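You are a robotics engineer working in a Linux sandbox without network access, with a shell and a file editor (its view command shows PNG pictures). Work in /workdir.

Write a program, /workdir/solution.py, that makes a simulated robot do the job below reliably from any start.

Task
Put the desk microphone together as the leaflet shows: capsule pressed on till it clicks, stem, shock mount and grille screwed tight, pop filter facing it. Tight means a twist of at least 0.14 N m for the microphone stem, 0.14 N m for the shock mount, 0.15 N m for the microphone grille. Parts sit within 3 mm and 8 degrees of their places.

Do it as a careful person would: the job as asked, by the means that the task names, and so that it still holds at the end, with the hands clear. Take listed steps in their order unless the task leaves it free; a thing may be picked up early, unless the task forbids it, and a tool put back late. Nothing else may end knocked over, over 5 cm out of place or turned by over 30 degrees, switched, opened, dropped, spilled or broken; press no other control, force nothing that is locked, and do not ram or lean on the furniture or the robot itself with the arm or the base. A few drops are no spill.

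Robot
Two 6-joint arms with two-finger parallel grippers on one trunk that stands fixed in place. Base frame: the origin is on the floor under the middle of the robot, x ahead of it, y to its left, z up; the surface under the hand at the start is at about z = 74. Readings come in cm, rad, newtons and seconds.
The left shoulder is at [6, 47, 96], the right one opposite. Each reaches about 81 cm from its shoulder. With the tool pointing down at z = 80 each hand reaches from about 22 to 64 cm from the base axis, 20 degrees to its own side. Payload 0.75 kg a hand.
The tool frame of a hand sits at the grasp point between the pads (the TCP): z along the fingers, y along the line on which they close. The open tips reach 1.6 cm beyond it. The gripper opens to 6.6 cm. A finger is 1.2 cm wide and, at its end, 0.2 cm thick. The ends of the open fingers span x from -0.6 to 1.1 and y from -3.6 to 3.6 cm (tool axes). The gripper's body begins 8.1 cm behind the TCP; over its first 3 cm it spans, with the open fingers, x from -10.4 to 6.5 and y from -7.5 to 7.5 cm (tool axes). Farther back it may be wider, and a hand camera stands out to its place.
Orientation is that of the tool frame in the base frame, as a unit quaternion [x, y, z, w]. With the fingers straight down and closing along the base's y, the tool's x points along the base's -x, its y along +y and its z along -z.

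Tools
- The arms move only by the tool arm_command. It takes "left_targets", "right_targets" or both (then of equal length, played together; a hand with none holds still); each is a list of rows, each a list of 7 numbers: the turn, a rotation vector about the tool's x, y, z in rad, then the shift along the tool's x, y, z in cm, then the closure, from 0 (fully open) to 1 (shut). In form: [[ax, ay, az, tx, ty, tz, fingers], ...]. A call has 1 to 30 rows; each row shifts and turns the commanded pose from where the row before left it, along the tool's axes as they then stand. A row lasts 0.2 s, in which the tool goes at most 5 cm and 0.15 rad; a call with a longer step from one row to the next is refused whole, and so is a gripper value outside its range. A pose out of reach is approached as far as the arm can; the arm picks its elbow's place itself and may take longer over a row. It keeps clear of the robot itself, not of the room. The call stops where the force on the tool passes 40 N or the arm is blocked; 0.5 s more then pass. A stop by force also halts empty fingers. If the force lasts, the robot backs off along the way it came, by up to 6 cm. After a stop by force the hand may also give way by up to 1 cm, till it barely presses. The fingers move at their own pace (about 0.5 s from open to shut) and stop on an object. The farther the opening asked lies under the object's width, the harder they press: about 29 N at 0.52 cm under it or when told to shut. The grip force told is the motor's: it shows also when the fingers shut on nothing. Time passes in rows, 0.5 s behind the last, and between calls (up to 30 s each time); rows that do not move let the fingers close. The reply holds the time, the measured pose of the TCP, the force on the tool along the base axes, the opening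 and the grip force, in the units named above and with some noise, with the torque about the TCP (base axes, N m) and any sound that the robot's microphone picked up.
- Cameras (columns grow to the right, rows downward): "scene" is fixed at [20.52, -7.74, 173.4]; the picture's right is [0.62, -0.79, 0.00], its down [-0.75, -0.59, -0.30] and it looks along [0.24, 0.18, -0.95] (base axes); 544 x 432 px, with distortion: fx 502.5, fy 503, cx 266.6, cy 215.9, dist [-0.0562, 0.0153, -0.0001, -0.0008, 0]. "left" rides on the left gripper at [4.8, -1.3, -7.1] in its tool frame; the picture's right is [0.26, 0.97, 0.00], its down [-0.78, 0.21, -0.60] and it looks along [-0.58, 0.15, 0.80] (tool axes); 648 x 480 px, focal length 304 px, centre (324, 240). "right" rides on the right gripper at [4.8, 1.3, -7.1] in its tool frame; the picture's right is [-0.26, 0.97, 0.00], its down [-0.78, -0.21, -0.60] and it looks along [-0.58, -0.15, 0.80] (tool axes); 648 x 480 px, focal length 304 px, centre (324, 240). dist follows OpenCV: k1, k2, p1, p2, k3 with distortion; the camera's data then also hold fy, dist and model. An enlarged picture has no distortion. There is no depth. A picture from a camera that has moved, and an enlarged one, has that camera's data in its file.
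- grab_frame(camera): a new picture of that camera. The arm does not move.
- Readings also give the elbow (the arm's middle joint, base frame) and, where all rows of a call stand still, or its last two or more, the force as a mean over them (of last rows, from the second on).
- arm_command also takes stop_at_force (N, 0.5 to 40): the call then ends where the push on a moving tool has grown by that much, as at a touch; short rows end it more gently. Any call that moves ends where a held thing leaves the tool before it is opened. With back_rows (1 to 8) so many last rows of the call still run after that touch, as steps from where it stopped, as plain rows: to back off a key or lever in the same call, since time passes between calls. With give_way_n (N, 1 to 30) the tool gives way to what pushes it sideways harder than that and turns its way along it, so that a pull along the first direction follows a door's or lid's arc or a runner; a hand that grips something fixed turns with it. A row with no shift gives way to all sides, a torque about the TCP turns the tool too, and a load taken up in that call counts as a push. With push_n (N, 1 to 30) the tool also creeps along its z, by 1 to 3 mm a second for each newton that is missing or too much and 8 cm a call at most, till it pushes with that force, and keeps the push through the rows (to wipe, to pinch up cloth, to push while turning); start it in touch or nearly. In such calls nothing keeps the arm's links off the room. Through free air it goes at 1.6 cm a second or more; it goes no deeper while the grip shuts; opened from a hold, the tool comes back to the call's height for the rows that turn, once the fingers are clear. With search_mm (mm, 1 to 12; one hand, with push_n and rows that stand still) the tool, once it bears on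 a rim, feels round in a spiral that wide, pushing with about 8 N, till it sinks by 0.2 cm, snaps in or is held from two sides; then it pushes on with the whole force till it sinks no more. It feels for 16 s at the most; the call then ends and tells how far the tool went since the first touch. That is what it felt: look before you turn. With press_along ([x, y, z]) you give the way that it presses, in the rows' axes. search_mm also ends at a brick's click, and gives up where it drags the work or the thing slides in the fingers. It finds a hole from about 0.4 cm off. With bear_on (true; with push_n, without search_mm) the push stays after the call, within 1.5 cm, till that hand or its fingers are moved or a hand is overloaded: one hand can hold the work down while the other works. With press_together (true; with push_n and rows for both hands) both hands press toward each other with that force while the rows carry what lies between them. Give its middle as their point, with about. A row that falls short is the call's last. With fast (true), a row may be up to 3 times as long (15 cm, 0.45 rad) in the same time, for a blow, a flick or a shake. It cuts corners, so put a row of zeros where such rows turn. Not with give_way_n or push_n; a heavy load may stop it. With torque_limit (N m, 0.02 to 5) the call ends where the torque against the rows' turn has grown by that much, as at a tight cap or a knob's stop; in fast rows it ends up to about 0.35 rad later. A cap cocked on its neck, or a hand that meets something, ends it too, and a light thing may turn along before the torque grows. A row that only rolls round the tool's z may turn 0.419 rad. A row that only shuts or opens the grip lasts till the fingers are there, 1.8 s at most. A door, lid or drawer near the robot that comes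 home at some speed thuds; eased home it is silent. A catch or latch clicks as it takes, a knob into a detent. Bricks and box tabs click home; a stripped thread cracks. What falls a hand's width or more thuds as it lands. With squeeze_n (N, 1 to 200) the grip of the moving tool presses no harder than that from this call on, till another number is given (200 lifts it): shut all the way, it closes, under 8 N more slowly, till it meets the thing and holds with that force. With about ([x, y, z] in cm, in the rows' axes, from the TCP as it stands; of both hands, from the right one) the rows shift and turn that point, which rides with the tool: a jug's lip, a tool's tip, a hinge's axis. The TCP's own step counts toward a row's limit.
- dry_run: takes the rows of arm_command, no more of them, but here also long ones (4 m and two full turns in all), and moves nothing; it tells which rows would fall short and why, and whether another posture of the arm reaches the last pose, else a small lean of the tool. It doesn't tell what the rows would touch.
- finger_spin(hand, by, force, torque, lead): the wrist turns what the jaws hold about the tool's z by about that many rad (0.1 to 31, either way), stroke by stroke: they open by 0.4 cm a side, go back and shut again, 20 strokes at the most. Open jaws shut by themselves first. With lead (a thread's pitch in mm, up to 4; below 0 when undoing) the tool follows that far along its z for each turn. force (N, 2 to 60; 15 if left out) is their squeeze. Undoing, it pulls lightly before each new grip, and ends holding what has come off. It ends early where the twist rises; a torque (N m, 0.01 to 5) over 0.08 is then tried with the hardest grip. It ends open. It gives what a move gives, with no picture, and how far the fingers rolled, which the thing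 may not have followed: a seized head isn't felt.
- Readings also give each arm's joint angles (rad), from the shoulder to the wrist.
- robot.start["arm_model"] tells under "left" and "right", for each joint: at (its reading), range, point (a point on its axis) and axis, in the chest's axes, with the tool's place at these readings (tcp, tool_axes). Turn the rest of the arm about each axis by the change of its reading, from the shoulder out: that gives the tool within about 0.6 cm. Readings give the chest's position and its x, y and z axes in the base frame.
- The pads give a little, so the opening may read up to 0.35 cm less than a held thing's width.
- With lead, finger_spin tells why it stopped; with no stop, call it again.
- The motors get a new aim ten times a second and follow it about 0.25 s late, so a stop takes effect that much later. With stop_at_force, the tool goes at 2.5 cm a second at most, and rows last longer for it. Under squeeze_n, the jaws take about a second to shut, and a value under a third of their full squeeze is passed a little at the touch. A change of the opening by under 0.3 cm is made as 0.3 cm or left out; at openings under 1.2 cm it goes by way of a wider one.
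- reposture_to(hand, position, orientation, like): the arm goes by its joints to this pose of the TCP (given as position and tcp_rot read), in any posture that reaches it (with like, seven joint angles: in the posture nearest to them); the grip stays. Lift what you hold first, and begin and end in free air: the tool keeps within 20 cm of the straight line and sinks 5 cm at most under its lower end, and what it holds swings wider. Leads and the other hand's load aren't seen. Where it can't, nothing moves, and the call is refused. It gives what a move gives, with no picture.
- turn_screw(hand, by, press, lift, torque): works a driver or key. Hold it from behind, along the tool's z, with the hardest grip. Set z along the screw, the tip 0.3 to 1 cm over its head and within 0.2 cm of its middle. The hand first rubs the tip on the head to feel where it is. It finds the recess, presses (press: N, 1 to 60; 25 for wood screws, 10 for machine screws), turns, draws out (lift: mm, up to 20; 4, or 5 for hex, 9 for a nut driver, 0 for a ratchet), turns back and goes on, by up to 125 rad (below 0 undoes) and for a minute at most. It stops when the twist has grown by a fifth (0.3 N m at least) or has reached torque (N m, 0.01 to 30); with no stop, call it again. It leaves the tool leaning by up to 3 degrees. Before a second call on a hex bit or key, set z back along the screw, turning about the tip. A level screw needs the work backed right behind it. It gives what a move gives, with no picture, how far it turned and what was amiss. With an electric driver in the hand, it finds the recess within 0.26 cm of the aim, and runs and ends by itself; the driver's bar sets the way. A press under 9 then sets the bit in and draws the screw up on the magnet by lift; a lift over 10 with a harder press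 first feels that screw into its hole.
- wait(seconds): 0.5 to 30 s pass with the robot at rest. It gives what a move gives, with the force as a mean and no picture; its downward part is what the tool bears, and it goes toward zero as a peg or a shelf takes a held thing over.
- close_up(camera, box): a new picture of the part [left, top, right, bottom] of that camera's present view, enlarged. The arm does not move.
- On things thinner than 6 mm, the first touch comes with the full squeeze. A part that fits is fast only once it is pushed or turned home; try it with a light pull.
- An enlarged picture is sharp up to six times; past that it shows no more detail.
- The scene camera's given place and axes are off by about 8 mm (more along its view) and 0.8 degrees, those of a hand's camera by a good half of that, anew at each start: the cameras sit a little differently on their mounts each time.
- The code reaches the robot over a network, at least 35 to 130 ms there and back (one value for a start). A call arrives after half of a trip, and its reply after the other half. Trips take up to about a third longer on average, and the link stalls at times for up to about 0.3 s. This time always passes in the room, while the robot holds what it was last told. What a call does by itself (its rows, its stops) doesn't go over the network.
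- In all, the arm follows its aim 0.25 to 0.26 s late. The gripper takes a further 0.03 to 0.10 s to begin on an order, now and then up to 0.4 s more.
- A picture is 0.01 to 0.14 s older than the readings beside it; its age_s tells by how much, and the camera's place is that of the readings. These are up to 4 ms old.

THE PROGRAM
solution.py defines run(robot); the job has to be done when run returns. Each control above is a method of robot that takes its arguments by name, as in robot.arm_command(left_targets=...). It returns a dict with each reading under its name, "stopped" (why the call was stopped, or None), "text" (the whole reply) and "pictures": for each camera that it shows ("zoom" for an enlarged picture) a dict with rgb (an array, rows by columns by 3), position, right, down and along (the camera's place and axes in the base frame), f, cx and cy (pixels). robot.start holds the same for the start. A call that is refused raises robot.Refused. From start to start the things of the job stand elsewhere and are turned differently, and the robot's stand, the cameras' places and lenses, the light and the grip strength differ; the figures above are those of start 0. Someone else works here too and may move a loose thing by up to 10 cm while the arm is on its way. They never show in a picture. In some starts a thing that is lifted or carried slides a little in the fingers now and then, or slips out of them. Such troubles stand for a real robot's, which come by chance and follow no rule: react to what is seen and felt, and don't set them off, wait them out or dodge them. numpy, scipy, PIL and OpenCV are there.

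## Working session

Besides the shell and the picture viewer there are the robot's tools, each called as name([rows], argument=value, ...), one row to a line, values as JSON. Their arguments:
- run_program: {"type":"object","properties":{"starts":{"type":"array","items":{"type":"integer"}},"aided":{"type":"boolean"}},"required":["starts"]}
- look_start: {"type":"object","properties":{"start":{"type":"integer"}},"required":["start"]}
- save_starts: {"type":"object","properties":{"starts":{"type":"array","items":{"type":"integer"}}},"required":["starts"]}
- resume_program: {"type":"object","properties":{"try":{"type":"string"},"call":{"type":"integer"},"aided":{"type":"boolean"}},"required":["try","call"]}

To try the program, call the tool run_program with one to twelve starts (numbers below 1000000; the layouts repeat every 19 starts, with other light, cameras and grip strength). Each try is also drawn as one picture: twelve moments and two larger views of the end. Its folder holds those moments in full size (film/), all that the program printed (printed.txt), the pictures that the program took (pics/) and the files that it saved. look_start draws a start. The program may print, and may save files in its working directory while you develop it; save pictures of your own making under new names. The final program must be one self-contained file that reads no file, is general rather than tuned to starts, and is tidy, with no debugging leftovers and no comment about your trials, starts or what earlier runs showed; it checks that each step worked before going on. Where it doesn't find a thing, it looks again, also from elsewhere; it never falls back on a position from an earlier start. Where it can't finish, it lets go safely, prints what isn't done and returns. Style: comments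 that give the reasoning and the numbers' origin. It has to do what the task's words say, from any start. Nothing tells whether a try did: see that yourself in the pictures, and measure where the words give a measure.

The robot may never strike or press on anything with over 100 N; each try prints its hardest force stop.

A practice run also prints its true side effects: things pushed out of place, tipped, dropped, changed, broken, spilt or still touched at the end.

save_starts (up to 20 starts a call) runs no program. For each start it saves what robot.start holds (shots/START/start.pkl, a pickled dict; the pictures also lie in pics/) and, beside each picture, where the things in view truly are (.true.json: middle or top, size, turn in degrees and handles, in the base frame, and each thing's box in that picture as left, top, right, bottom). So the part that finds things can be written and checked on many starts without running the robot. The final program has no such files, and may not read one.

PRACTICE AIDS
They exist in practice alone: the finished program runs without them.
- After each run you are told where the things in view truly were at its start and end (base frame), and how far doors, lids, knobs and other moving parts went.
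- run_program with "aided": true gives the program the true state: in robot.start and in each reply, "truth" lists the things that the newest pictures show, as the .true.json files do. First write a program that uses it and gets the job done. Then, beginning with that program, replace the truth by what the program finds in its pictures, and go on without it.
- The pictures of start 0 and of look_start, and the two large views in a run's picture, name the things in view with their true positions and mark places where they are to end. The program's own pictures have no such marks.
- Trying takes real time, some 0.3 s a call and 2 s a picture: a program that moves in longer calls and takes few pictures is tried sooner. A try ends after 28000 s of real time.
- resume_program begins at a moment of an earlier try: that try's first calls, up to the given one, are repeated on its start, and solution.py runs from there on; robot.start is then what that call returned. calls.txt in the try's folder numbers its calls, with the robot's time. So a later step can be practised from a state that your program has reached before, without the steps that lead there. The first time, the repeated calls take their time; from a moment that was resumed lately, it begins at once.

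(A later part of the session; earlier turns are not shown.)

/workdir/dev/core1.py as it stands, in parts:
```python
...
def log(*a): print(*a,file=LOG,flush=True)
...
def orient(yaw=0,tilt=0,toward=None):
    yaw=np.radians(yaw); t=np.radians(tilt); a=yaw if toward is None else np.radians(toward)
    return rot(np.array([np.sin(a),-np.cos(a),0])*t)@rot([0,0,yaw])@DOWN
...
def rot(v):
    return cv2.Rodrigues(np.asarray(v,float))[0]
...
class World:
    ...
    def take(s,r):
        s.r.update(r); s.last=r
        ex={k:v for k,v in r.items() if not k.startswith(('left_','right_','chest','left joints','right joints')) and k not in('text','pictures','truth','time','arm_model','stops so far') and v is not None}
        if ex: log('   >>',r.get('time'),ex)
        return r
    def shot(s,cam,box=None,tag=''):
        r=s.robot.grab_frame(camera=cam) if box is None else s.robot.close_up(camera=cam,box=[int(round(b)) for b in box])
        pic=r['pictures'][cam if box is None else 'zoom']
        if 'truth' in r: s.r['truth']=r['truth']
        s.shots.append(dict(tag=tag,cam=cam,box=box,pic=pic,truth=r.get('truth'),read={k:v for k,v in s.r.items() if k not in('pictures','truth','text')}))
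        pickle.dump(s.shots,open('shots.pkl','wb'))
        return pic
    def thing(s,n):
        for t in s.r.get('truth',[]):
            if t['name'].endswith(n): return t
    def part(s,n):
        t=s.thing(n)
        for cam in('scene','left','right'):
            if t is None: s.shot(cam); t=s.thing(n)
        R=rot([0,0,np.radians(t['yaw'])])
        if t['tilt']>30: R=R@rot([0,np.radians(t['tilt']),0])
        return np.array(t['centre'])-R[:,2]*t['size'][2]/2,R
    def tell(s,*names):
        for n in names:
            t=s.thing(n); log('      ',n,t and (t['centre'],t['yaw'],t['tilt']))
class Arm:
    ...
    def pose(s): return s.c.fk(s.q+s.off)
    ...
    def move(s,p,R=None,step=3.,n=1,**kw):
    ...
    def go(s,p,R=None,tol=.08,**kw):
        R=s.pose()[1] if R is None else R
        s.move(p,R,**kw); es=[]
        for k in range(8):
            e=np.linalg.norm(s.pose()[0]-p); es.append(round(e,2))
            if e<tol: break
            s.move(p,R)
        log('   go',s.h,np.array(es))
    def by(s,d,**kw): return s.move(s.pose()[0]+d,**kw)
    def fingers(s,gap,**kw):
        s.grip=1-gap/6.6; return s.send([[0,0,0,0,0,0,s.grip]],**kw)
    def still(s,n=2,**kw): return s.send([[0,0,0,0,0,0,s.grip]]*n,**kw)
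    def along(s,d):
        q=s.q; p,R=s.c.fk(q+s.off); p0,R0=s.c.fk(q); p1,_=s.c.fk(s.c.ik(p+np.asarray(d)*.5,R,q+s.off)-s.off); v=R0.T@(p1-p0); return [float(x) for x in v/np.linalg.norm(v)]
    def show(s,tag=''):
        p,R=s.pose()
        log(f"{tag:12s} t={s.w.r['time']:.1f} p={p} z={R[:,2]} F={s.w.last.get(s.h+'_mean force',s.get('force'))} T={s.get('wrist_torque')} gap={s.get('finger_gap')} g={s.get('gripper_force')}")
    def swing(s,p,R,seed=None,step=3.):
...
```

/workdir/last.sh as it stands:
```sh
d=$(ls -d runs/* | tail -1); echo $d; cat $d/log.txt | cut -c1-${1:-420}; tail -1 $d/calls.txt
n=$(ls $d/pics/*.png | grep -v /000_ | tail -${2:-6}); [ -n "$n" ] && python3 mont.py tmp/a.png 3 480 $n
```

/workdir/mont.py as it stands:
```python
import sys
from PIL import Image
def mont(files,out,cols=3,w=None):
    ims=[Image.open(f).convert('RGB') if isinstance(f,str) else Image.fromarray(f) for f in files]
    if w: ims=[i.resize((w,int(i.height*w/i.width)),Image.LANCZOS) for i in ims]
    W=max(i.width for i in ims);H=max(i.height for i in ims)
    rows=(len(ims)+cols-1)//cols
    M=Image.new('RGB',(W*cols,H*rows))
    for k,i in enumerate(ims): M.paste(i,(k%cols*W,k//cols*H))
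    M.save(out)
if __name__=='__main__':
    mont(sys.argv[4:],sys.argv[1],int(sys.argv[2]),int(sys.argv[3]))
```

```bash
cd /workdir; diff <(cat dev/core1.py) solution.py; cat tmp/cal2.py; cat tmp/geo.py; cat shots/1/pics/000_scene.true.json | head -c 3500; ls shots/1 shots/1/pics
```

```text
113a114,133
> def run(robot):
>     w=World(robot,1); L,R=w.L,w.R
>     o,Q=w.part('base'); stud=o+Q@[0,1.63,0]; so,sQ=w.part('stem')
>     L.move([25,30,105],orient(-30))
>     G=orient(50); R.move(stud+[0,0,12]-G[:,0]*.5,G); R.fingers(2); R.go(stud+[0,0,3.85]-G[:,0]*.5,G,tol=.15); R.fingers(0); R.show('grip')
>     p=R.pose()[0]
>     for k in range(1,5):
>         R.move(p+np.array([-1.6,-.3,0])*k,G,step=.5); R.show('drag'); w.tell('base')
>     R.fingers(2); R.by([0,0,15]); w.tell('base')
>     a=sQ[:,2]; knob=so+a*.65
>     yaw=np.degrees(np.arctan2(a[1],a[0])); G=orient(yaw)
>     L.swing(knob+[0,0,14]-G[:,0]*.5,G); L.fingers(4.5); w.shot('left'); L.move(knob+[0,0,4]-G[:,0]*.5,G); L.go(knob+[0,0,.6]-G[:,0]*.5,G,tol=.15); L.show('at stem')
>     L.fingers(0); L.show('grip'); w.tell('stem'); L.by([0,0,20]); L.show('lift'); w.shot('left'); w.tell('stem')
>     H=np.array([32,0,100.])
>     GA=orient(-75,55); L.swing(H,GA); L.go(H,GA,tol=.15); L.show('present'); w.tell('stem'); w.shot('left')
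>     t=w.thing('stem'); tl=np.radians(t['tilt']); a=np.array([np.cos(np.radians(-75))*np.sin(tl),np.sin(np.radians(-75))*np.sin(tl),np.cos(tl)])
>     GB=orient(105,t['tilt']); c=np.array(t['centre']); log(a,GB[:,2])
>     R.fingers(3.2); R.swing(c+a*8,GB); w.shot('right'); R.move(c+a*4,GB); R.go(c+a*1.3,GB,tol=.1); w.shot('right'); w.shot('left'); R.show('at'); w.tell('stem')
>     R.fingers(0); R.show('grip');L.show('A'); w.tell('stem'); L.fingers(4.5); w.tell('stem'); L.by(-GA[:,2]*6); w.shot('left'); w.shot('right'); w.tell('stem')
>     R.move([33,-5,92],orient(55)); w.tell('stem');  w.shot('right')
import sys; exec(open('dev/base0.py').read())
from scipy.optimize import least_squares
np.set_printoptions(suppress=True,linewidth=200,precision=2)
JI=[0,1,3,4,5,6]
def fk(m,q):
    R=np.eye(3); t=np.zeros(3); A=[];P=[]
    for j in JI:
        a=np.array(m['axis'][j]); a/=np.linalg.norm(a); p=np.array(m['point'][j])+[0,0,96]; A.append(R@a); P.append(R@p+t)
        Q=rot(a*(q[j]-m['at'][j])); t=t+R@(p-Q@p); R=R@Q
    return R@np.array(m['tool_axes']).T, R@(np.array(m['tcp'])+[0,0,96])+t,np.array(A),np.array(P)
def grav(A,P,p):
    ms=[(1,.8,(P[1]+P[2])/2),(2,.7,(P[2]+P[4])/2),(4,.9,(P[4]*.65+p*.35))]
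    return np.array([sum(A[j]@np.cross(c-P[j],[0,0,-9.8*m])/100 for k,m,c in ms if k>=j or (k==4 and j==4)) for j in range(6)])
for run in sys.argv[1:]:
  D=pickle.load(open(f'tmp/cal_{run}.pkl','rb'))
  for mode in(0,1,2):
    def res(x,show=False):
        out=[]
        for d in D:
            if d['qual']<.7: continue
            k=0 if d['h']=='left' else 18; y=x[k:k+18]; R,p,A,P=fk(d['model'],d['q'])
            dq=y[:6].copy(); g=grav(A,P,p)
            if mode>0: dq+=y[12:18]*g
            q=d['q'].copy(); q[JI]+=dq; R2,p2,_,_=fk(d['model'],q)
            Rt=d['Rt']; C=np.array(d['pic']['position'])
            E=R2@R.T; Ct=d['p']+(p2-p)+E@(C-d['p'])+E@Rt@y[9:12]; E=E@rot(Rt@y[6:9])
            Cm=d['p']+d['dp']+d['E']@(C-d['p']); 
            Y=rot([0,0,x[36]]); B=np.array([45,0,74]); Em=Y@d['E']; Cm=B+Y@(Cm-B)
            out.append(np.r_[np.degrees(rv(Em@E.T)),(Cm-Ct)*3])
            if show and mode==2: print(d['h'][0],out[-1]/[1,1,1,3,3,3],g,p-d['p'])
        out=np.array(out)
        if show: print(mode,'rms',out.std(0)/[1,1,1,3,3,3]); return
        pr=np.r_[[.06]*6,[.008]*3,[.3]*3,[.03]*6]
        return np.r_[out.ravel(),.3*x[:36]/np.r_[pr,pr],.3*x[36]/.005]
    if mode==2 and len(sys.argv)>2: continue
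    x=least_squares(res,np.zeros(37)).x; res(x,True)
    for k in(0,18): print('  off',np.degrees(x[k:k+6]),'camrot',np.degrees(x[k+6:k+9]),'campos',x[k+9:k+12],'sag deg/Nm',np.degrees(x[k+12:k+18]))
import sys; exec(open('dev/base0.py').read()); exec(open('dev/vis0.py').read()); sys.path.insert(0,'.')
from mont import mont
from scipy.optimize import least_squares
from scipy.spatial import cKDTree
def dome(r,z0,z1,rt): 
    t=np.linspace(0,np.pi/2,7); return [(rt+(r-rt)*np.cos(a),z0+(z1-z0)*np.sin(a)) for a in t]
def ydisc(r,hy,z,n=48):
    a=np.arange(n)*2*np.pi/n; return Solid([(r*np.cos(t),y,z+r*np.sin(t)) for t in a for y in(-hy,hy)])
M={
'microphone base':(dict(rc=2.0,h=1.1,r0=1.8,r1=1.45,h1=2.2,yb=1.5,rs=.38,hp=.4,zp=2.5,yp=-5.2),lambda p:[plate(5.5,7.15,p['rc'],[(0,0),(0,p['h']-.12),(.04,p['h']-.04),(.12,p['h'])]),lathe([(p['r0'],p['h']),(p['r1'],p['h1'])],(0,p['yb'])),lathe([(p['rs'],p['h1']),(p['rs'],3.1),(p['rs']-.07,3.2)],(0,p['yb'])),block(p['hp'],p['hp'],p['h'],p['zp'],(0,p['yp']),.1,.2)]),
'microphone body':(dict(h=7.65,rn=1.75,rt=1.62,hn=8.35,rp=.3,b0=5.45,b1=5.85),lambda p:[lathe([(2.1,0),(2.1,p['b0'])]),lathe([(2.1,p['b0']),(2.1,p['b1'])]),lathe([(2.1,p['b1']),(2.1,p['h'])]),lathe([(p['rn'],p['h']),(p['rn'],p['hn']-.2),(p['rt'],p['hn'])]),lathe([(p['rp'],p['hn']),(p['rp'],8.95),(p['rp']-.1,9.15)])]),
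'microphone stem':(dict(h=1.3,r=.9,h2=3.7,rs=.38),lambda p:[lathe([(1.3,0),(1.35,.05),(1.35,p['h']-.05),(1.3,p['h'])]),lathe([(p['r'],p['h']),(p['r'],p['h2'])]),lathe([(p['rs'],p['h2']),(p['rs'],4.5),(p['rs']-.07,4.6)])]),
'shock mount':(dict(rf=1.45,h=1.2,rc=2.45,r0=2.6,r1=3.2,ri=2.15),lambda p:[lathe([(p['rf'],0),(p['rf'],p['h'])]),lathe([(p['rc'],p['h']),(p['rc'],4.4)]),lathe([(2.9,p['r0']),(2.9,p['r1'])]),lathe([(p['ri'],4.4),(p['ri'],4.41)])]),
'microphone capsule':(dict(h=1.6,rt=.9,rd=.75),lambda p:[lathe([(1.05,0),(1.05,p['h']),(p['rt'],1.79)]),lathe([(p['rd'],1.79),(p['rd'],1.8)])]),
'microphone grille':(dict(h=3.1,rt=.5),lambda p:[lathe([(2.1,0),(2.1,p['h'])]),lathe(dome(2.1,p['h'],4.4,p['rt']))]),
'foam windshield':(dict(h=3.9,rt=.8),lambda p:[lathe([(2.85,0)]+dome(2.85,p['h'],5.6,p['rt']))]),
'pop filter post':(dict(h=2.2,r=.6,c0=9.9,c1=10.3,rc=.8,hp=.4),lambda p:[block(.9,.9,0,p['h']),lathe([(p['r'],p['h']),(p['r'],p['c0'])]),lathe([(p['rc'],p['c0']),(p['rc'],p['c1'])]),block(p['hp'],p['hp'],p['c1'],11.7,(0,0),.1,.2)]),
'pop filter':(dict(h=2.2,hy=.5,ri=3.4),lambda p:[block(.9,.9,0,p['h']),ydisc(4,p['hy'],6),ydisc(p['ri'],p['hy']+.01,6)]),
}
def pose(t):
    R=rot([0,0,np.radians(t['yaw'])])@rot([0,np.radians(t['tilt']),0]); return R,np.array(t['centre'])-R[:,2]*t['size'][2]/2
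def pts(model,R,o,pic,x,step):
    R=rot([0,0,x[3]])@R
    P,T,O=contour(model,R.T@(np.array(pic['position'])-o),step); P=P@R.T+o; T=T@R.T
    uv=project(pic,P); t=project(pic,P+.01*T)-uv; t/=np.linalg.norm(t,axis=1,keepdims=True)+1e-9
    c=project(pic,o); return (uv-c)*(1+x[2])+c+x[:2],np.c_[t[:,1],-t[:,0]]
def prof(im,uv,n,R):
    d=np.arange(-R-1,R+2); out=0
    for s in(-2,0,2):
        q=uv[:,None]+n[:,None]*d[:,None]+s*np.c_[n[:,1],-n[:,0]][:,None]
        out=out+cv2.remap(im,q[...,0].astype('f4'),q[...,1].astype('f4'),cv2.INTER_LINEAR,borderMode=cv2.BORDER_REPLICATE)
    return np.linalg.norm(out[:,2:]-out[:,:-2],axis=2)/6
if __name__=='__main__':
  outs=[]
  for name in sys.argv[1:]:
    name=[k for k in M if k.endswith(name)][0]
    p,f=M[name]; V=[]
    for st in(2,8,0):
        for s in pickle.load(open(f'runs/007_start{st}/shots.pkl','rb')):
            if s['tag']==name and not(st==2 and 'capsule' in name):
                t=[t for t in s['truth'] if t['name']==name][0]; R,o=pose(t); pic=s['pic']
                im=cv2.GaussianBlur(np.sqrt(pic['rgb'].astype('f4')*255),(0,0),1.2)
                uv,n=pts(f(p),R,o,pic,np.zeros(4),.15); gx=cv2.Sobel(im,-1,1,0)/8; gy=cv2.Sobel(im,-1,0,1)/8
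                best=(-1,)
                for dx in range(-90,91,2):
                  for dy in range(-90,91,2):
                    q=np.clip((uv+[dx,dy]).round().astype(int),0,[im.shape[1]-1,im.shape[0]-1])
                    g=np.linalg.norm(gx[q[:,1],q[:,0]]*n[:,:1]+gy[q[:,1],q[:,0]]*n[:,1:],axis=1); sc=np.minimum(g,6).mean()
                    if sc>best[0]: best=(sc,dx,dy)
                V.append((R,o,pic,im,np.array([best[1],best[2],0,0.])))
    keys=list(p); x=np.r_[[p[k] for k in keys],np.concatenate([v[4] for v in V])]; nk=len(keys)
    for sig in(5,3,2,1.5):
        model=f(dict(zip(keys,x))); obs=[]
        for i,(R,o,pic,im,_) in enumerate(V):
            uv,n=pts(model,R,o,pic,x[nk+4*i:nk+4*i+4],.1); g=prof(im,uv,n,14); d=np.arange(-14,15)
            pk=(g[:,1:-1]>=g[:,2:])&(g[:,1:-1]>g[:,:-2])&(g[:,1:-1]>1.5); w=pk*np.sqrt(g[:,1:-1])*np.exp(-d[1:-1]**2/2/sig**2); k=w.argmax(1)+1; r=np.arange(len(k)); ok=w.max(1)>.3
            a,b,c=g[r,k-1],g[r,k],g[r,k+1]; e=d[k]+.5*(a-c)/(a-2*b+c-1e-9); obs.append(((uv+n*e[:,None])[ok],n[ok]))
        def res(x):
            model=f(dict(zip(keys,x))); out=[]
            for i,(R,o,pic,im,_) in enumerate(V):
                xi=x[nk+4*i:nk+4*i+4]; uv,n=pts(model,R,o,pic,xi,.03); q,m=obs[i]
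                f2=lambda n:np.c_[n[:,0]**2-n[:,1]**2,2*n[:,0]*n[:,1]]*6
                j=cKDTree(np.c_[uv,f2(n)]).query(np.c_[q,f2(m)])[1]; out+= [((q-uv[j])*n[j]).sum(1)*np.sign((n[j]*m).sum(1)),[xi[2]/.01,xi[3]/.01]]
            return np.r_[np.concatenate(out),(x[:nk]-[p[k] for k in keys])/.3]
        for it in range(3):
            r=res(x); h=np.r_[[.02]*nk,[.3,.3,.003,.005]*len(V)]; J=np.array([(res(x+np.eye(len(x))[i]*h[i])-r)/h[i] for i in range(len(x))]).T
            w=1/(1+(r/(sig/2))**2); x=x-np.linalg.solve(J.T@(J*w[:,None])+1e-6*np.eye(len(x)),J.T@(w*r))
    print(name,dict(zip(keys,np.round(x[:nk],3).tolist())),np.round(x[nk:].reshape(-1,4)[:,2:],3).tolist(),np.median(abs(r)).round(2))
    for i,(R,o,pic,im,_) in enumerate(V[:2]):
        uv,n=pts(f(dict(zip(keys,x))),R,o,pic,x[nk+4*i:nk+4*i+4],.15); o=(255*(pic['rgb']/255)**.6).astype('u1')
        for u in uv: cv2.circle(o,tuple((u*16).astype(int).tolist()),10,(255,0,0),-1,cv2.LINE_AA,4)
        c=(uv.min(0)+uv.max(0))/2; k=min(2,380/np.ptp(uv,axis=0).max()); outs.append(cv2.warpAffine(o,np.c_[np.eye(2)*k,200-k*c],(400,400)))
  mont(outs,'tmp/a.png',6)
{"time_s": 0.0, "things": [{"name": "microphone base", "centre": [43.3, -2.9, 75.6], "size": [11.0, 14.3, 3.2], "yaw": 86.0, "tilt": 0, "foot_top_z": [74.0, 77.2], "box": [240, 193, 295, 261]}, {"name": "microphone body", "centre": [62.6, -7.8, 78.6], "size": [4.2, 4.2, 9.2], "yaw": 104.0, "tilt": 0, "foot_top_z": [74.0, 83.1], "box": [281, 122, 302, 151]}, {"name": "foam windshield", "centre": [41.4, -15.4, 76.8], "size": [5.7, 5.7, 5.6], "yaw": -94.0, "tilt": 0, "foot_top_z": [74.0, 79.6], "box": [312, 222, 339, 250]}, {"name": "pop filter post", "centre": [52.8, -16.1, 81.0], "size": [1.8, 1.8, 11.7], "yaw": -76.0, "tilt": 0, "foot_top_z": [75.2, 86.9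], "box": [323, 170, 339, 190]}, {"name": "pop filter", "centre": [54.8, -24.3, 80.2], "size": [8.0, 1.8, 10.0], "yaw": -76.0, "tilt": 0, "foot_top_z": [75.2, 85.2], "box": [352, 162, 382, 181]}, {"name": "microphone stem", "centre": [48.9, 17.6, 75.2], "size": [2.7, 2.7, 4.6], "yaw": 83.0, "tilt": 100, "foot_top_z": [73.4, 76.9], "box": [164, 193, 187, 207]}, {"name": "shock mount", "centre": [67.9, 20.7, 76.2], "size": [5.8, 5.8, 4.4], "yaw": -75.0, "tilt": 0, "foot_top_z": [74.0, 78.4], "box": [150, 99, 176, 126]}, {"name": "microphone capsule", "centre": [54.7, -4.5, 74.9], "size": [2.1, 2.1, 1.8], "yaw": -64.0, "tilt": 0, "foot_top_z": [74.0, 75.8], "box": [271, 170, 280, 181]}, {"name": "microphone grille", "centre": [41.7, 11.9, 76.2], "size": [4.2, 4.2, 4.4], "yaw": -143.0, "tilt": 0, "foot_top_z": [74.0, 78.4], "box": [188, 221, 209, 242]}, {"name": "peg board", "centre": [54.0, -20.9, 75.2], "size": [16.0, 6.0, 2.5], "yaw": -76.0, "tilt": 0, "foot_top_z": [74.0, 76.5], "box": [312, 160, 381, 201]}, {"name": "red sign letter", "centre": [47.5, 26.0, 77.6], "size": [4.8, 2.4, 7.2], "yaw": -98.0, "tilt": 0, "foot_top_z": [74.0, 81.2], "box": [116, 194, 149, 211]}]}shots/1:
pics
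start.pkl

shots/1/pics:
000_left.json
000_left.png
000_left.true.json
000_right.json
000_right.png
000_right.true.json
000_scene.json
000_scene.png
000_scene.true.json
```

look_start(start=1)

```text
time: 0.0
left_position: [27.39, 9.1, 107.94]
left_tcp_rot: [0.002, 1.0, 0.007, -0.005]
left_force: [0.7, 0.0, -0.4]
left_wrist_torque: [-0.05, -0.03, -0.05]
left_finger_gap: 6.59
left_gripper_force: 0.0
left_joint angles: [1.056, 0.29, 0.0, 1.119, 0.002, 1.751, 1.052]
left_elbow: [13.01, 34.62, 123.1]
right_position: [36.41, -20.31, 102.07]
right_tcp_rot: [-0.002, 1.0, -0.003, -0.006]
right_force: [0.1, 0.2, 0.4]
right_wrist_torque: [0.01, -0.01, 0.02]
right_finger_gap: 6.59
right_gripper_force: 0.0
right_joint angles: [0.719, 0.166, 0.0, 1.491, 0.003, 1.499, 0.714]
right_elbow: [14.2, -39.89, 124.61]
chest position: [0.0, -0.01, 96.01]
chest axes: [[1.0, 0.0004, 0.0], [-0.0004, 1.0, 0.0], [0.0, 0.0, 1.0]]
pictures: runs/012_start1/pics/000_scene.png, runs/012_start1/pics/000_right.png, runs/012_start1/pics/000_left.png
```

View /workdir/runs/012_start1/pics/000_scene.png

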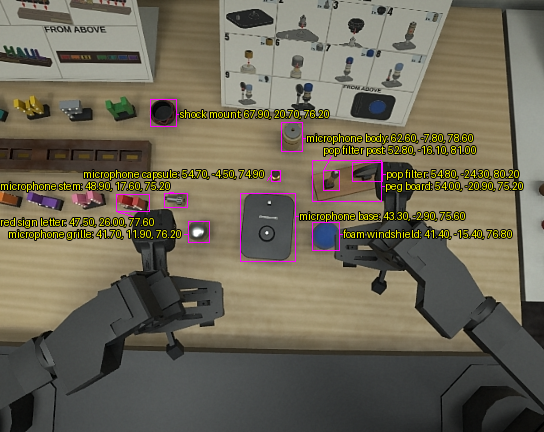

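```bash
cd /workdir; python3 - <<'E'
import json,numpy as np
names=['microphone base','microphone stem','shock mount','microphone body','microphone capsule','microphone grille','foam windshield','pop filter post','pop filter','peg board']
for s in range(19):
    T={}
    for c in('scene','left','right'):
        for t in json.load(open(f'shots/{s}/pics/000_{c}.true.json'))['things']: T[t['name']]=t
    print(s,' | '.join((f"{n.split()[-1][:4]} {T[n]['centre'][0]:.0f},{T[n]['centre'][1]:.0f}"+(f" y{T[n]['yaw']:.0f}" if n in('microphone base','peg board','microphone stem') else '')) if n in T else n.split()[-1][:4]+' ?' for n in names))
E
```

```text
0 base 60,10 y-82 | stem 43,7 y-72 | moun 30,16 | body 47,17 | caps 48,22 | gril 60,28 | wind 41,-3 | post 50,-8 | filt 55,-16 | boar 53,-13 y-59
1 base 43,-3 y86 | stem 49,18 y83 | moun 68,21 | body 63,-8 | caps 55,-4 | gril 42,12 | wind 41,-15 | post 53,-16 | filt 55,-24 | boar 54,-21 y-76
2 base 57,-1 y101 | stem 52,9 y1 | moun 57,16 | body 42,2 | caps 44,13 | gril 33,13 | wind 43,-14 | post 58,-14 | filt 58,-22 | boar 58,-19 y-86
3 base 52,-1 y105 | stem 32,-2 y54 | moun 38,9 | body 54,12 | caps 30,8 | gril 35,-14 | wind 38,-23 | post 57,-16 | filt 59,-24 | boar 58,-20 y-73
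4 base 55,-5 y-95 | stem 41,-25 y-80 | moun 60,8 | body 46,10 | caps 50,-26 | gril 33,4 | wind 41,-8 | post 57,-17 | filt 56,-26 | boar 57,-22 y-91
5 base 57,2 y179 | stem 63,21 y-177 | moun 28,-7 | body 46,18 | caps 47,8 | gril 40,3 | wind 31,-18 | post 52,-13 | filt 56,-21 | boar 54,-17 y-68
6 base 59,6 y90 | stem 42,5 y-173 | moun 59,19 | body 34,29 | caps 49,25 | gril 43,19 | wind 64,-18 | post 55,-9 | filt 51,-16 | boar 53,-13 y-114
7 base 53,-8 y-82 | stem 50,11 y-110 | moun 39,7 | body 57,12 | caps 46,-33 | gril 66,-26 | wind 40,-21 | post 56,-22 | filt 56,-31 | boar 56,-27 y-88
8 base 60,5 y93 | stem 31,22 y-166 | moun 39,21 | body 65,-11 | caps 48,20 | gril 60,21 | wind 37,10 | post 55,-10 | filt 53,-18 | boar ?
9 base 57,0 y91 | stem 43,-1 y-86 | moun 50,11 | body 42,-16 | caps 57,11 | gril 38,-26 | wind 41,7 | post 51,-18 | filt 57,-25 | boar 54,-22 y-51
10 base 52,10 y-90 | stem 47,26 y-63 | moun 37,19 | body 37,28 | caps 41,9 | gril 40,4 | wind 47,-10 | post 57,-6 | filt 59,-15 | boar 58,-11 y-80
11 base 55,-10 y91 | stem 53,8 y-49 | moun 41,10 | body 46,2 | caps 39,3 | gril 39,-10 | wind 34,-18 | post 60,-23 | filt 62,-32 | boar 61,-28 y-76
12 base 52,-2 y-13 | stem 40,6 y-153 | moun 33,15 | body 54,17 | caps 56,10 | gril 48,-21 | wind 37,-7 | post 56,-19 | filt 61,-26 | boar 59,-23 y-56
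13 base 60,8 y-156 | stem 57,21 y-91 | moun 30,5 | body 46,24 | caps 41,3 | gril 39,11 | wind 44,-12 | post 60,-13 | filt 61,-21 | boar ?
14 base 58,5 y93 | stem 53,-5 y-24 | moun 42,1 | body 34,20 | caps 61,-5 | gril 58,24 | wind 31,3 | post 52,-15 | filt 53,-23 | boar 53,-20 y-85
15 base 54,-2 y59 | stem 37,1 y140 | moun 43,15 | body 57,13 | caps 40,8 | gril 40,-9 | wind 45,-23 | post 60,-18 | filt 60,-27 | boar 60,-23 y-90
16 base 57,-6 y-89 | stem 62,11 y9 | moun 31,4 | body 54,4 | caps 64,-15 | gril 45,-32 | wind 42,-15 | post 55,-24 | filt 56,-33 | boar 56,-29 y-84
17 base 49,0 y84 | stem 36,4 y-38 | moun 47,13 | body 61,13 | caps 31,-5 | gril 41,-13 | wind 36,-21 | post 58,-13 | filt 59,-21 | boar 58,-18 y-89
18 base 50,-6 y-94 | stem 62,8 y-108 | moun 31,-11 | body 51,6 | caps 49,-32 | gril 33,8 | wind 47,-23 | post 59,-22 | filt 57,-31 | boar 58,-27 y-103
```

```bash
cd /workdir; cat > dev/exp1.py <<'E'
def pick(A,p,G,gap,up=12,back=4):
    A.swing(p-G[:,2]*back+UP*(up-back),G); A.fingers(gap); A.move(p-G[:,2]*back,G); A.go(p,G,tol=.15); A.fingers(0); A.show('grip')
def run(robot):
    w=World(robot,1); L,R=w.L,w.R
    so,sQ=w.part('stem'); a=sQ[:,2]; knob=so+a*.65
    R.move([30,-35,105],orient(20))
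    yaw=np.degrees(np.arctan2(a[1],a[0])); G=orient(yaw)
    pick(L,knob+[0,0,.6]-G[:,0]*.5,G,4.5); z=L.pose()[0][2]; L.by([0,0,10])
    G=orient(-30); L.swing([29,3,z+10],G); L.move([29,3,z+1],G); L.move([29,3,z-.5],G,step=.3,stop_at_force=4); L.show('laid'); w.tell('stem'); L.fingers(4.5); L.by([0,0,12]); w.tell('stem')
    L.move([28,28,105],orient(-30))
    so,sQ=w.part('stem'); w.tell('stem'); knob=np.array([29,3,z-.6])+G[:,0]*.5
    G=orient(150); pick(R,knob+[0,0,.6]-G[:,0]*.5,G,4.5); z=R.pose()[0][2]; R.by([0,0,15]); w.tell('stem')
    G=orient(10); R.swing([46,-40,z+15],G); R.move([46,-40,z+1],G); R.go([46,-40,z],G,tol=.15); R.fingers(4.5); R.by([0,0,10]); w.shot('right'); w.tell('stem')
    h=np.array([-np.cos(np.radians(10)),-np.sin(np.radians(10)),0]); a=h*np.sin(np.radians(100))+UP*np.cos(np.radians(100))
    c=np.array(w.thing('stem')['centre']); G=orient(10,46); p=c+UP*.3-G[:,0]*.5-G[:,2]*.6
    R.move(p-G[:,2]*8,G); w.shot('right'); R.fingers(3.6); R.move(p-G[:,2]*3,G); R.go(p,G,tol=.15); w.shot('right'); R.fingers(0); R.show('grip'); w.tell('stem')
    p,G=R.pose(); loc=G.T@(c-a*2.3-p); R.by([0,0,15]); w.tell('stem')
    G2=rot([0,0,np.pi*.92])@rot(np.cross(h,UP)*np.radians(97))@G; p2=np.array([46,-40,74])-G2@loc
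    log(G2,p2)
    R.swing(p2+UP*10,G2,seed=np.array([.1,.3,1.9,0,.2,-2.8])); w.tell('stem'); w.shot('right'); R.move(p2+UP*1,G2); R.move(p2-UP*.5,G2,step=.3,stop_at_force=4); R.show('stood'); w.tell('stem'); w.shot('scene'); R.fingers(3.6); R.by(-G2[:,2]*5); w.tell('stem'); w.shot('right')
E
cat dev/core1.py dev/exp1.py > solution.py
```

```text
(no output)
```

run_program(starts=[1], aided=true)

```text
start 1: the program ran to its end; ended at 70 s after 51 calls; force stops 0; side effects: none; picture: runs/013_start1/film.png
truly, at the start (base frame, cm): microphone base middle [43.3, -2.9, 75.6], turned 86.0 degrees; microphone body middle [62.6, -7.8, 78.6], turned 104.0 degrees; foam windshield middle [41.4, -15.4, 76.8], turned -94.0 degrees; pop filter post middle [52.8, -16.1, 81.0], turned -76.0 degrees; pop filter middle [54.8, -24.3, 80.2], turned -76.0 degrees; microphone stem middle [48.9, 17.6, 75.2], turned 83.0 degrees; shock mount middle [67.9, 20.7, 76.2], turned -75.0 degrees; microphone capsule middle [54.7, -4.5, 74.9], turned -64.0 degrees; microphone grille middle [41.7, 11.9, 76.2], turned -143.0 degrees; peg board middle [54.0, -20.9, 75.2], turned -76.0 degrees; red sign letter middle [47.5, 26.0, 77.6], turned -98.0 degrees
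truly, at the end (base frame, cm): microphone base middle [43.3, -2.9, 75.6], turned 86.0 degrees; microphone body middle [62.6, -7.8, 78.6], turned 104.0 degrees; foam windshield middle [41.4, -15.4, 76.8], turned -94.0 degrees; pop filter post middle [52.8, -16.1, 81.0], turned -76.0 degrees; pop filter middle [54.8, -24.3, 80.2], turned -76.0 degrees; microphone stem middle [46.5, -40.0, 76.3], turned 146.0 degrees; shock mount middle [67.9, 20.7, 76.2], turned -75.0 degrees; microphone capsule middle [54.7, -4.5, 74.9], turned -64.0 degrees; microphone grille middle [41.7, 11.9, 76.2], turned -143.0 degrees; peg board middle [54.0, -20.9, 75.2], turned -76.0 degrees; wooden grip middle [53.0, -66.0, 77.7], turned -90.0 degrees; red sign letter middle [47.5, 26.0, 77.6], turned -98.0 degrees; pink sign letter middle [48.0, 35.5, 77.6], turned -75.0 degrees; purple sign letter middle [47.5, 45.0, 77.6], turned -102.0 degrees; orange sign letter middle [48.0, 54.5, 77.6], turned 80.0 degrees; microphone leaflet middle [78.4, -13.7, 87.3], turned -95.0 degrees
```

```bash
cd /workdir; sh last.sh
```

```text
runs/013_start1
   swing [1.06 0.29 1.12 0.   1.75 1.05] [ 0.66  0.68  1.15 -0.08  1.28  2.  ]
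   at [ 0.66  0.67  1.15 -0.07  1.28  1.99]
   go left [0.23 0.15 0.12]
grip         t=10.5 p=[48.79 16.55 75.98] z=[ 0.    0.01 -1.  ] F=[1.66, -1.01, -0.78] T=[0.05, 0.05, -0.03] gap=2.6 g=33.1
   swing [ 0.66  0.71  1.19 -0.08  1.23  1.99] [ 1.13  0.6   1.36 -0.08  1.15  0.49]
   at [ 1.13  0.6   1.35 -0.09  1.16  0.51]
   >> 19.6 {'stopped': "stopped in row 7 (left hand): the force on the tool changed by as much as was asked; the commanded pose now lies on the row's line, as far along as the tool got", 'stopped in row 7 (left hand)': "the force on the tool changed by as much as was asked; the commanded pose now lies on the row's line, as far along as the tool got"}
laid         t=19.6 p=[29.11  2.94 75.9 ] z=[ 0.   -0.01 -1.  ] F=[0.3, -2.0, 3.1] T=[-0.05, 0.03, 0.03] gap=2.6 g=33.1
       stem ([30.4, 2.3, 75.2], -10.0, 100)
       stem ([30.5, 2.7, 75.1], 41.0, 97)
       stem ([30.5, 2.7, 75.1], 41.0, 97)
   swing [ 0.43 -0.32  1.94  0.07  1.53  0.07] [ 1.13  0.78  0.95  0.07  1.42 -1.5 ]
   at [ 1.13  0.78  0.97  0.06  1.42 -1.49]
   go right [0.54 0.5  0.16 0.16 0.2  0.4  0.24 0.22]
grip         t=39.3 p=[27.88  3.44 75.72] z=[-0.01  0.   -1.  ] F=[0.88, 2.27, -0.38] T=[0.05, 0.01, 0.0] gap=2.48 g=32.7
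       stem ([30.2, 2.4, 89.6], 50.0, 98)
   swing [ 1.14  0.76  0.91  0.07  1.48 -1.49] [ 0.15  0.25  1.76  0.07  1.14 -0.04]
   at [ 0.13  0.25  1.75  0.1   1.15 -0.08]
   go right [0.04]
       stem ([42.9, -40.8, 75.1], -89.0, 97)
   go right [0.09]
grip         t=56.8 p=[ 42.9  -40.77  76.21] z=[ 0.71  0.12 -0.7 ] F=[-0.75, -0.28, 0.62] T=[0.01, 0.05, 0.03] gap=1.78 g=33.3
       stem ([43.1, -40.8, 75.1], -97.0, 99)
       stem ([42.9, -41.0, 89.7], -97.0, 99)
[[ 0.63 -0.07  0.78]
 [-0.05 -1.   -0.05]
 [ 0.78 -0.   -0.63]] [ 45.02 -39.95  76.16]
   swing [ 0.14 -0.14  2.51  0.07 -0.02 -0.05] [ 0.31  0.13  2.5  -2.31  0.46 -0.49]
   at [ 0.3   0.11  2.49 -2.3   0.46 -0.5 ]
       stem ([46.2, -40.3, 86.6], 145.0, 2)
   >> 67.7 {'stopped': "stopped in row 5 (right hand): the force on the tool changed by as much as was asked; the commanded pose now lies on the row's line, as far along as the tool got", 'stopped in row 5 (right hand)': "the force on the tool changed by as much as was asked; the commanded pose now lies on the row's line, as far along as the tool got"}
stood        t=67.7 p=[ 45.68 -39.72  76.71] z=[ 0.79 -0.05 -0.61] F=[-2.4, -0.6, 3.9] T=[-0.07, -0.15, 0.02] gap=1.78 g=32.8
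       stem ([46.5, -40.0, 76.3], 146.0, 1)
       stem ([46.5, -40.0, 76.3], 146.0, 0)
51 69.7 s grab_frame
```

```bash
cd /workdir; sed -i "s/ex={k:v for k,v in r.items() if not k.startswith(('left_','right_','chest','left joints','right joints'))/ex={k:v for k,v in r.items() if not k.startswith(('left_','right_','chest','left joints','right joints','stopped in'))/" dev/core1.py
cat > dev/exp1.py <<'E'
def pick(A,p,G,gap,up=12,back=4):
    A.swing(p-G[:,2]*back+UP*(up-back),G); A.fingers(gap); A.move(p-G[:,2]*back,G); A.go(p,G,tol=.15); A.fingers(0); A.show('grip')
def run(robot):
    w=World(robot,1); L,R=w.L,w.R
    R.by([0,0,14]); w.shot('scene')
    o,Q=w.part('base'); stud=o+Q@[0,1.63,0]; so,sQ=w.part('stem')
    G=orient(50); pick(R,stud+[0,0,3.85]-G[:,0]*.5,G,2,up=16)
    p=R.pose()[0]; R.move(p+[-6.5,-3,0],G,step=.5); R.fingers(2); R.by([0,0,15]); w.shot('right'); w.tell('base')
    o,Q=w.part('base'); stud=o+Q@[0,1.63,0]
    G=orient(10); pick(R,so+[0,0,3.3]-G[:,0]*.5,G,3.6,up=16); w.shot('right'); w.tell('stem'); R.by([0,0,15]); w.shot('right')
    G=orient(50); R.swing(stud+[0,0,20],G); R.go(stud+[0,0,3.15+3.3+1]-G[:,0]*.5,G,tol=.1); w.shot('right'); w.tell('stem','base'); log(stud)
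    so,sQ=w.part('stem'); p,_=R.pose(); d=stud-so; d[2]=0; R.go(p+d,G,tol=.1); w.tell('stem')
    R.move(p+d-UP*2.5,G,step=.3,stop_at_force=5); R.show('down'); w.tell('stem'); w.shot('right')
E
cat dev/core1.py dev/exp1.py > solution.py
```

```text
(no output)
```

resume_program(try="013_start1", call=51, aided=true)

```text
start 1: the program ran to its end; ended at 113 s after 35 calls; force stops 0; side effects: mic stem is still touched; picture: runs/014_start1/film.png
truly, at the start (base frame, cm): microphone base middle [43.3, -2.9, 75.6], turned 86.0 degrees; microphone body middle [62.6, -7.8, 78.6], turned 104.0 degrees; foam windshield middle [41.4, -15.4, 76.8], turned -94.0 degrees; pop filter post middle [52.8, -16.1, 81.0], turned -76.0 degrees; pop filter middle [54.8, -24.3, 80.2], turned -76.0 degrees; microphone stem middle [48.9, 17.6, 75.2], turned 83.0 degrees; shock mount middle [67.9, 20.7, 76.2], turned -75.0 degrees; microphone capsule middle [54.7, -4.5, 74.9], turned -64.0 degrees; microphone grille middle [41.7, 11.9, 76.2], turned -143.0 degrees; peg board middle [54.0, -20.9, 75.2], turned -76.0 degrees; red sign letter middle [47.5, 26.0, 77.6], turned -98.0 degrees
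truly, at the end (base frame, cm): microphone base middle [38.4, -6.3, 75.6], turned 92.0 degrees; microphone body middle [62.6, -7.8, 78.6], turned 104.0 degrees; foam windshield middle [41.4, -15.4, 76.8], turned -94.0 degrees; pop filter post middle [52.8, -16.1, 81.0], turned -76.0 degrees; pop filter middle [54.8, -24.3, 80.2], turned -76.0 degrees; microphone stem middle [36.8, -6.2, 79.5], turned -174.0 degrees; shock mount middle [67.9, 20.7, 76.2], turned -75.0 degrees; microphone capsule middle [54.7, -4.5, 74.9], turned -64.0 degrees; microphone grille middle [41.7, 11.9, 76.2], turned -143.0 degrees; peg board middle [54.0, -20.9, 75.2], turned -76.0 degrees; red sign letter middle [47.5, 26.0, 77.6], turned -98.0 degrees; pink sign letter middle [48.0, 35.5, 77.6], turned -75.0 degrees; purple sign letter middle [47.5, 45.0, 77.6], turned -102.0 degrees; microphone leaflet middle [78.4, -13.7, 87.3], turned -95.0 degrees; orange sign letter middle [48.0, 54.5, 77.6], turned 80.0 degrees
```

```bash
cd /workdir; sh last.sh
```

```text
runs/014_start1
   swing [ 0.38 -0.22  2.53 -1.57  0.38 -1.24] [ 0.87  0.93  0.48  0.07  1.74 -0.02]
   at [ 0.87  0.93  0.46  0.05  1.75 -0.02]
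   go right [0.16 0.15 0.13]
grip         t=83.0 p=[42.03 -2.42 77.72] z=[ 0.  0. -1.] F=[0.25, 0.72, 0.22] T=[-0.11, 0.07, -0.02] gap=0.71 g=33.0
       base ([38.4, -6.3, 75.6], 92.0, 0)
   swing [0.93 0.57 1.2  0.07 1.38 0.04] [ 0.15  0.25  1.67  0.07  1.23 -0.04]
   at [ 0.14  0.25  1.66  0.09  1.25 -0.06]
   go right [0.14]
grip         t=97.2 p=[ 46.89 -39.86  77.12] z=[-0. -0. -1.] F=[0.36, -0.18, 2.51] T=[0.03, 0.09, -0.01] gap=1.78 g=33.2
       stem ([46.4, -39.9, 76.3], 146.0, 0)
   swing [ 0.15  0.26  1.71  0.06  1.19 -0.03] [0.9  0.56 1.14 0.07 1.45 0.01]
   at [0.9  0.55 1.14 0.05 1.45 0.01]
   go right [0.15 0.18 0.19 0.2  0.18 0.24 0.21 0.06]
       stem ([37.0, -6.1, 80.5], -174.0, 0)
       base ([38.4, -6.3, 75.6], 92.0, 0)
[36.77 -6.36 74.  ]
   go right [0.23 0.07]
       stem ([36.8, -6.3, 80.5], -174.0, 0)
   >> 113.1 {'stopped': "stopped in row 8 (right hand): the force on the tool changed by as much as was asked; the commanded pose now lies on the row's line, as far along as the tool got"}
down         t=113.1 p=[36.88 -6.11 80.46] z=[ 0.01  0.02 -1.  ] F=[0.2, 0.4, 2.2] T=[0.01, -0.07, 0.0] gap=1.78 g=32.6
       stem ([36.8, -6.2, 79.5], -174.0, 1)
86 113.2 s grab_frame
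```

```bash
cd /workdir; cat > dev/exp1.py <<'E'
def run(robot):
    w=World(robot,1); L,R=w.L,w.R
    r=R.still(2,push_n=8,search_mm=5,press_along=R.along(-UP)); log(r['text']); R.show('search'); w.tell('stem','base'); w.shot('right')
    for k in range(3):
        r=w.take(robot.finger_spin(hand='right',by=6.3,force=15,torque=.2,lead=1.)); log(r['text'][-300:]); R.show('spin'); w.shot('right'); w.tell('stem','base')
E
cat dev/core1.py dev/exp1.py > solution.py
```

```text
(no output)
```

resume_program(try="014_start1", call=86, aided=true)

```text
start 1: the program ran to its end; ended at 207 s after 8 calls; force stops 0; side effects: none; picture: runs/015_start1/film.png
truly, at the start (base frame, cm): microphone base middle [43.3, -2.9, 75.6], turned 86.0 degrees; microphone body middle [62.6, -7.8, 78.6], turned 104.0 degrees; foam windshield middle [41.4, -15.4, 76.8], turned -94.0 degrees; pop filter post middle [52.8, -16.1, 81.0], turned -76.0 degrees; pop filter middle [54.8, -24.3, 80.2], turned -76.0 degrees; microphone stem middle [48.9, 17.6, 75.2], turned 83.0 degrees; shock mount middle [67.9, 20.7, 76.2], turned -75.0 degrees; microphone capsule middle [54.7, -4.5, 74.9], turned -64.0 degrees; microphone grille middle [41.7, 11.9, 76.2], turned -143.0 degrees; peg board middle [54.0, -20.9, 75.2], turned -76.0 degrees; red sign letter middle [47.5, 26.0, 77.6], turned -98.0 degrees
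truly, at the end (base frame, cm): microphone base middle [38.1, -6.7, 75.6], turned 94.0 degrees; microphone body middle [62.6, -7.8, 78.6], turned 104.0 degrees; foam windshield middle [41.4, -15.4, 76.8], turned -94.0 degrees; pop filter post middle [52.8, -16.1, 81.0], turned -76.0 degrees; pop filter middle [54.8, -24.3, 80.2], turned -76.0 degrees; microphone stem middle [36.4, -6.8, 78.7], turned -164.0 degrees; shock mount middle [67.9, 20.7, 76.2], turned -75.0 degrees; microphone capsule middle [54.7, -4.5, 74.9], turned -64.0 degrees; microphone grille middle [41.7, 11.9, 76.2], turned -143.0 degrees; peg board middle [54.0, -20.9, 75.2], turned -76.0 degrees; red sign letter middle [47.5, 26.0, 77.6], turned -98.0 degrees; pink sign letter middle [48.0, 35.5, 77.6], turned -75.0 degrees; purple sign letter middle [47.5, 45.0, 77.6], turned -102.0 degrees; microphone leaflet middle [78.4, -13.7, 87.3], turned -95.0 degrees; orange sign letter middle [48.0, 54.5, 77.6], turned 80.0 degrees
```

```bash
cd /workdir; sh last.sh 600
```

```text
runs/015_start1
   >> 124.5 {'stopped': 'stopped in row 2 (right hand): it sank and bears again, or is held from two sides; the commanded pose is now the measured one', 'the right tool went since the first touch': [-0.22, -0.49, -0.58]}
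time: 124.5
left_position: [28.41, 28.23, 105.41]
left_tcp_rot: [0.313, 0.949, 0.016, 0.038]
left_force: [0.0, 0.1, 0.7]
left_mean force: [0.02, 0.06, 0.02]
left_wrist_torque: [-0.02, 0.0, -0.01]
left_finger_gap: 4.49
left_gripper_force: 0.1
left_joint angles: [0.738, -0.257, 0.0, 1.868, -0.061, 1.475, 0.105]
left_elbow: [4.58, 48.3, 126.52]
right_position: [36.49, -7.05, 80.13]
right_tcp_rot: [-0.411, 0.911, 0.024, -0.022]
right_force: [0.7, 1.6, 6.3]
right_mean force: [1.0, 0.82, 7.56]
right_wrist_torque: [-0.15, 0.09, 0.0]
right_finger_gap: 1.78
right_gripper_force: 33.1
right_joint angles: [0.894, 0.724, 0.0, 1.349, 0.072, 1.087, 0.012]
right_elbow: [21.31, -28.01, 114.49]
right joints allow a turn about the tool's z of: [2.967, -2.967]
the right tool went since the first touch: [-0.22, -0.49, -0.58]
chest position: [-0.01, -0.01, 96.01]
chest axes: [[1.0, 0.0, 0.0001], [0.0, 1.0, 0.0], [-0.0001, 0.0, 1.0]]
stopped in row 2 (right hand): it sank and bears again, or is held from two sides; the commanded pose is now the measured one
search       t=124.5 p=[36.63 -6.67 79.87] z=[-0.01 -0.   -1.  ] F=[1.0, 0.82, 7.56] T=[-0.15, 0.09, 0.0] gap=1.78 g=33.1
       stem ([36.5, -6.7, 79.0], -173.0, 0)
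       base ([38.2, -6.6, 75.6], 93.0, 0)
   >> 151.8 {'fingers rolled': 6.301, 'strokes': 4}
02, 0.02, 0.01]
right_finger_gap: 2.92
right_gripper_force: 0.1
right_joint angles: [0.895, 0.717, 0.0, 1.367, 0.068, 1.066, 0.01]
right_elbow: [21.12, -28.08, 114.68]
chest position: [0.0, -0.01, 96.01]
chest axes: [[1.0, 0.0, 0.0], [0.0, 1.0, 0.0], [0.0, 0.0, 1.0]]
fingers rolled: 6.301
strokes: 4
spin         t=151.8 p=[36.63 -6.69 79.81] z=[ 0.  0. -1.] F=[0.84, 0.79, -0.56] T=[0.02, 0.02, 0.01] gap=2.92 g=0.1
       stem ([36.5, -6.7, 78.9], -165.0, 0)
       base ([38.2, -6.6, 75.6], 94.0, 0)
   >> 179.3 {'fingers rolled': 6.301, 'strokes': 4}
05, -0.01, -0.01]
right_finger_gap: 2.92
right_gripper_force: 0.1
right_joint angles: [0.894, 0.719, 0.0, 1.367, 0.07, 1.066, 0.007]
right_elbow: [21.2, -28.1, 114.71]
chest position: [0.0, -0.01, 96.01]
chest axes: [[1.0, 0.0, 0.0], [0.0, 1.0, 0.0], [0.0, 0.0, 1.0]]
fingers rolled: 6.301
strokes: 4
spin         t=179.3 p=[36.62 -6.73 79.71] z=[-0.  0. -1.] F=[-0.82, -1.28, -0.4] T=[0.05, -0.01, -0.01] gap=2.92 g=0.1
       stem ([36.5, -6.7, 78.8], -164.0, 0)
       base ([38.2, -6.6, 75.6], 94.0, 0)
   >> 206.7 {'fingers rolled': 6.301, 'strokes': 4}
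.05, 0.01, 0.02]
right_finger_gap: 2.92
right_gripper_force: 0.1
right_joint angles: [0.895, 0.723, 0.0, 1.37, 0.068, 1.054, 0.007]
right_elbow: [21.19, -27.99, 114.6]
chest position: [0.0, -0.01, 96.01]
chest axes: [[1.0, 0.0, 0.0], [0.0, 1.0, 0.0], [0.0, 0.0, 1.0]]
fingers rolled: 6.301
strokes: 4
spin         t=206.7 p=[36.62 -6.69 79.43] z=[ 0.    0.01 -1.  ] F=[-0.02, -0.17, -0.25] T=[0.05, 0.01, 0.02] gap=2.92 g=0.1
       stem ([36.4, -6.8, 78.7], -164.0, 0)
       base ([38.1, -6.7, 75.6], 94.0, 0)
94 206.8 s grab_frame
```

```bash
cd /workdir; cat > dev/exp1.py <<'E'
def run(robot):
    w=World(robot,1); L,R=w.L,w.R; R.grip=1-2.92/6.6; w.shot('right')
    so,sQ=w.part('stem'); G=orient(50); R.go(so+[0,0,2.9],G,tol=.1)
    for k in range(2):
        r=w.take(robot.finger_spin(hand='right',by=31,force=15,torque=.2,lead=1.)); R.show('spin'); w.shot('right'); w.tell('stem','base')
E
cat dev/core1.py dev/exp1.py > solution.py
```

```text
(no output)
```

resume_program(try="015_start1", call=94, aided=true)

```text
start 1: the program ran to its end; ended at 311 s after 9 calls; force stops 0; side effects: none; picture: runs/016_start1/film.png
truly, at the start (base frame, cm): microphone base middle [43.3, -2.9, 75.6], turned 86.0 degrees; microphone body middle [62.6, -7.8, 78.6], turned 104.0 degrees; foam windshield middle [41.4, -15.4, 76.8], turned -94.0 degrees; pop filter post middle [52.8, -16.1, 81.0], turned -76.0 degrees; pop filter middle [54.8, -24.3, 80.2], turned -76.0 degrees; microphone stem middle [48.9, 17.6, 75.2], turned 83.0 degrees; shock mount middle [67.9, 20.7, 76.2], turned -75.0 degrees; microphone capsule middle [54.7, -4.5, 74.9], turned -64.0 degrees; microphone grille middle [41.7, 11.9, 76.2], turned -143.0 degrees; peg board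 middle [54.0, -20.9, 75.2], turned -76.0 degrees; red sign letter middle [47.5, 26.0, 77.6], turned -98.0 degrees
truly, at the end (base frame, cm): microphone base middle [38.2, -7.3, 75.6], turned 97.0 degrees; microphone body middle [62.6, -7.8, 78.6], turned 104.0 degrees; foam windshield middle [41.4, -15.4, 76.8], turned -94.0 degrees; pop filter post middle [52.8, -16.1, 81.0], turned -76.0 degrees; pop filter middle [54.8, -24.3, 80.2], turned -76.0 degrees; microphone stem middle [36.5, -7.5, 78.5], turned -164.0 degrees; shock mount middle [67.9, 20.7, 76.2], turned -75.0 degrees; microphone capsule middle [54.7, -4.5, 74.9], turned -64.0 degrees; microphone grille middle [41.7, 11.9, 76.2], turned -143.0 degrees; peg board middle [54.0, -20.9, 75.2], turned -76.0 degrees; red sign letter middle [47.5, 26.0, 77.6], turned -98.0 degrees; pink sign letter middle [48.0, 35.5, 77.6], turned -75.0 degrees; purple sign letter middle [47.5, 45.0, 77.6], turned -102.0 degrees; microphone leaflet middle [78.4, -13.7, 87.3], turned -95.0 degrees; orange sign letter middle [48.0, 54.5, 77.6], turned 80.0 degrees
```

```bash
cd /workdir; sh last.sh 600; ls runs/016_start1
```

```text
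runs/016_start1
   go right [0.26 0.27 0.31 0.1 ]
   >> 260.4 {'stopped': 'the twist at the wrist rose to the torque asked for', 'fingers rolled': 7.662, 'strokes': 6}
spin         t=260.4 p=[36.6  -6.85 79.39] z=[ 0. -0. -1.] F=[0.29, 0.29, 0.13] T=[-0.01, 0.01, 0.01] gap=4.89 g=0.0
       stem ([36.5, -6.9, 78.5], -169.0, 0)
       base ([38.2, -6.7, 75.6], 96.0, 0)
   >> 310.9 {'stopped': 'the twist at the wrist rose to the torque asked for', 'fingers rolled': 2.321, 'strokes': 4}
spin         t=310.9 p=[36.79 -7.46 78.53] z=[ 0.01  0.   -1.  ] F=[1.12, 1.49, -0.39] T=[-0.03, 0.06, 0.03] gap=4.91 g=0.1
       stem ([36.5, -7.5, 78.5], -164.0, 0)
       base ([38.2, -7.3, 75.6], 97.0, 0)
103 311.0 s grab_frame
calls.txt
film
film.png
log.txt
pics
printed.txt
shots.pkl
solution.py
```

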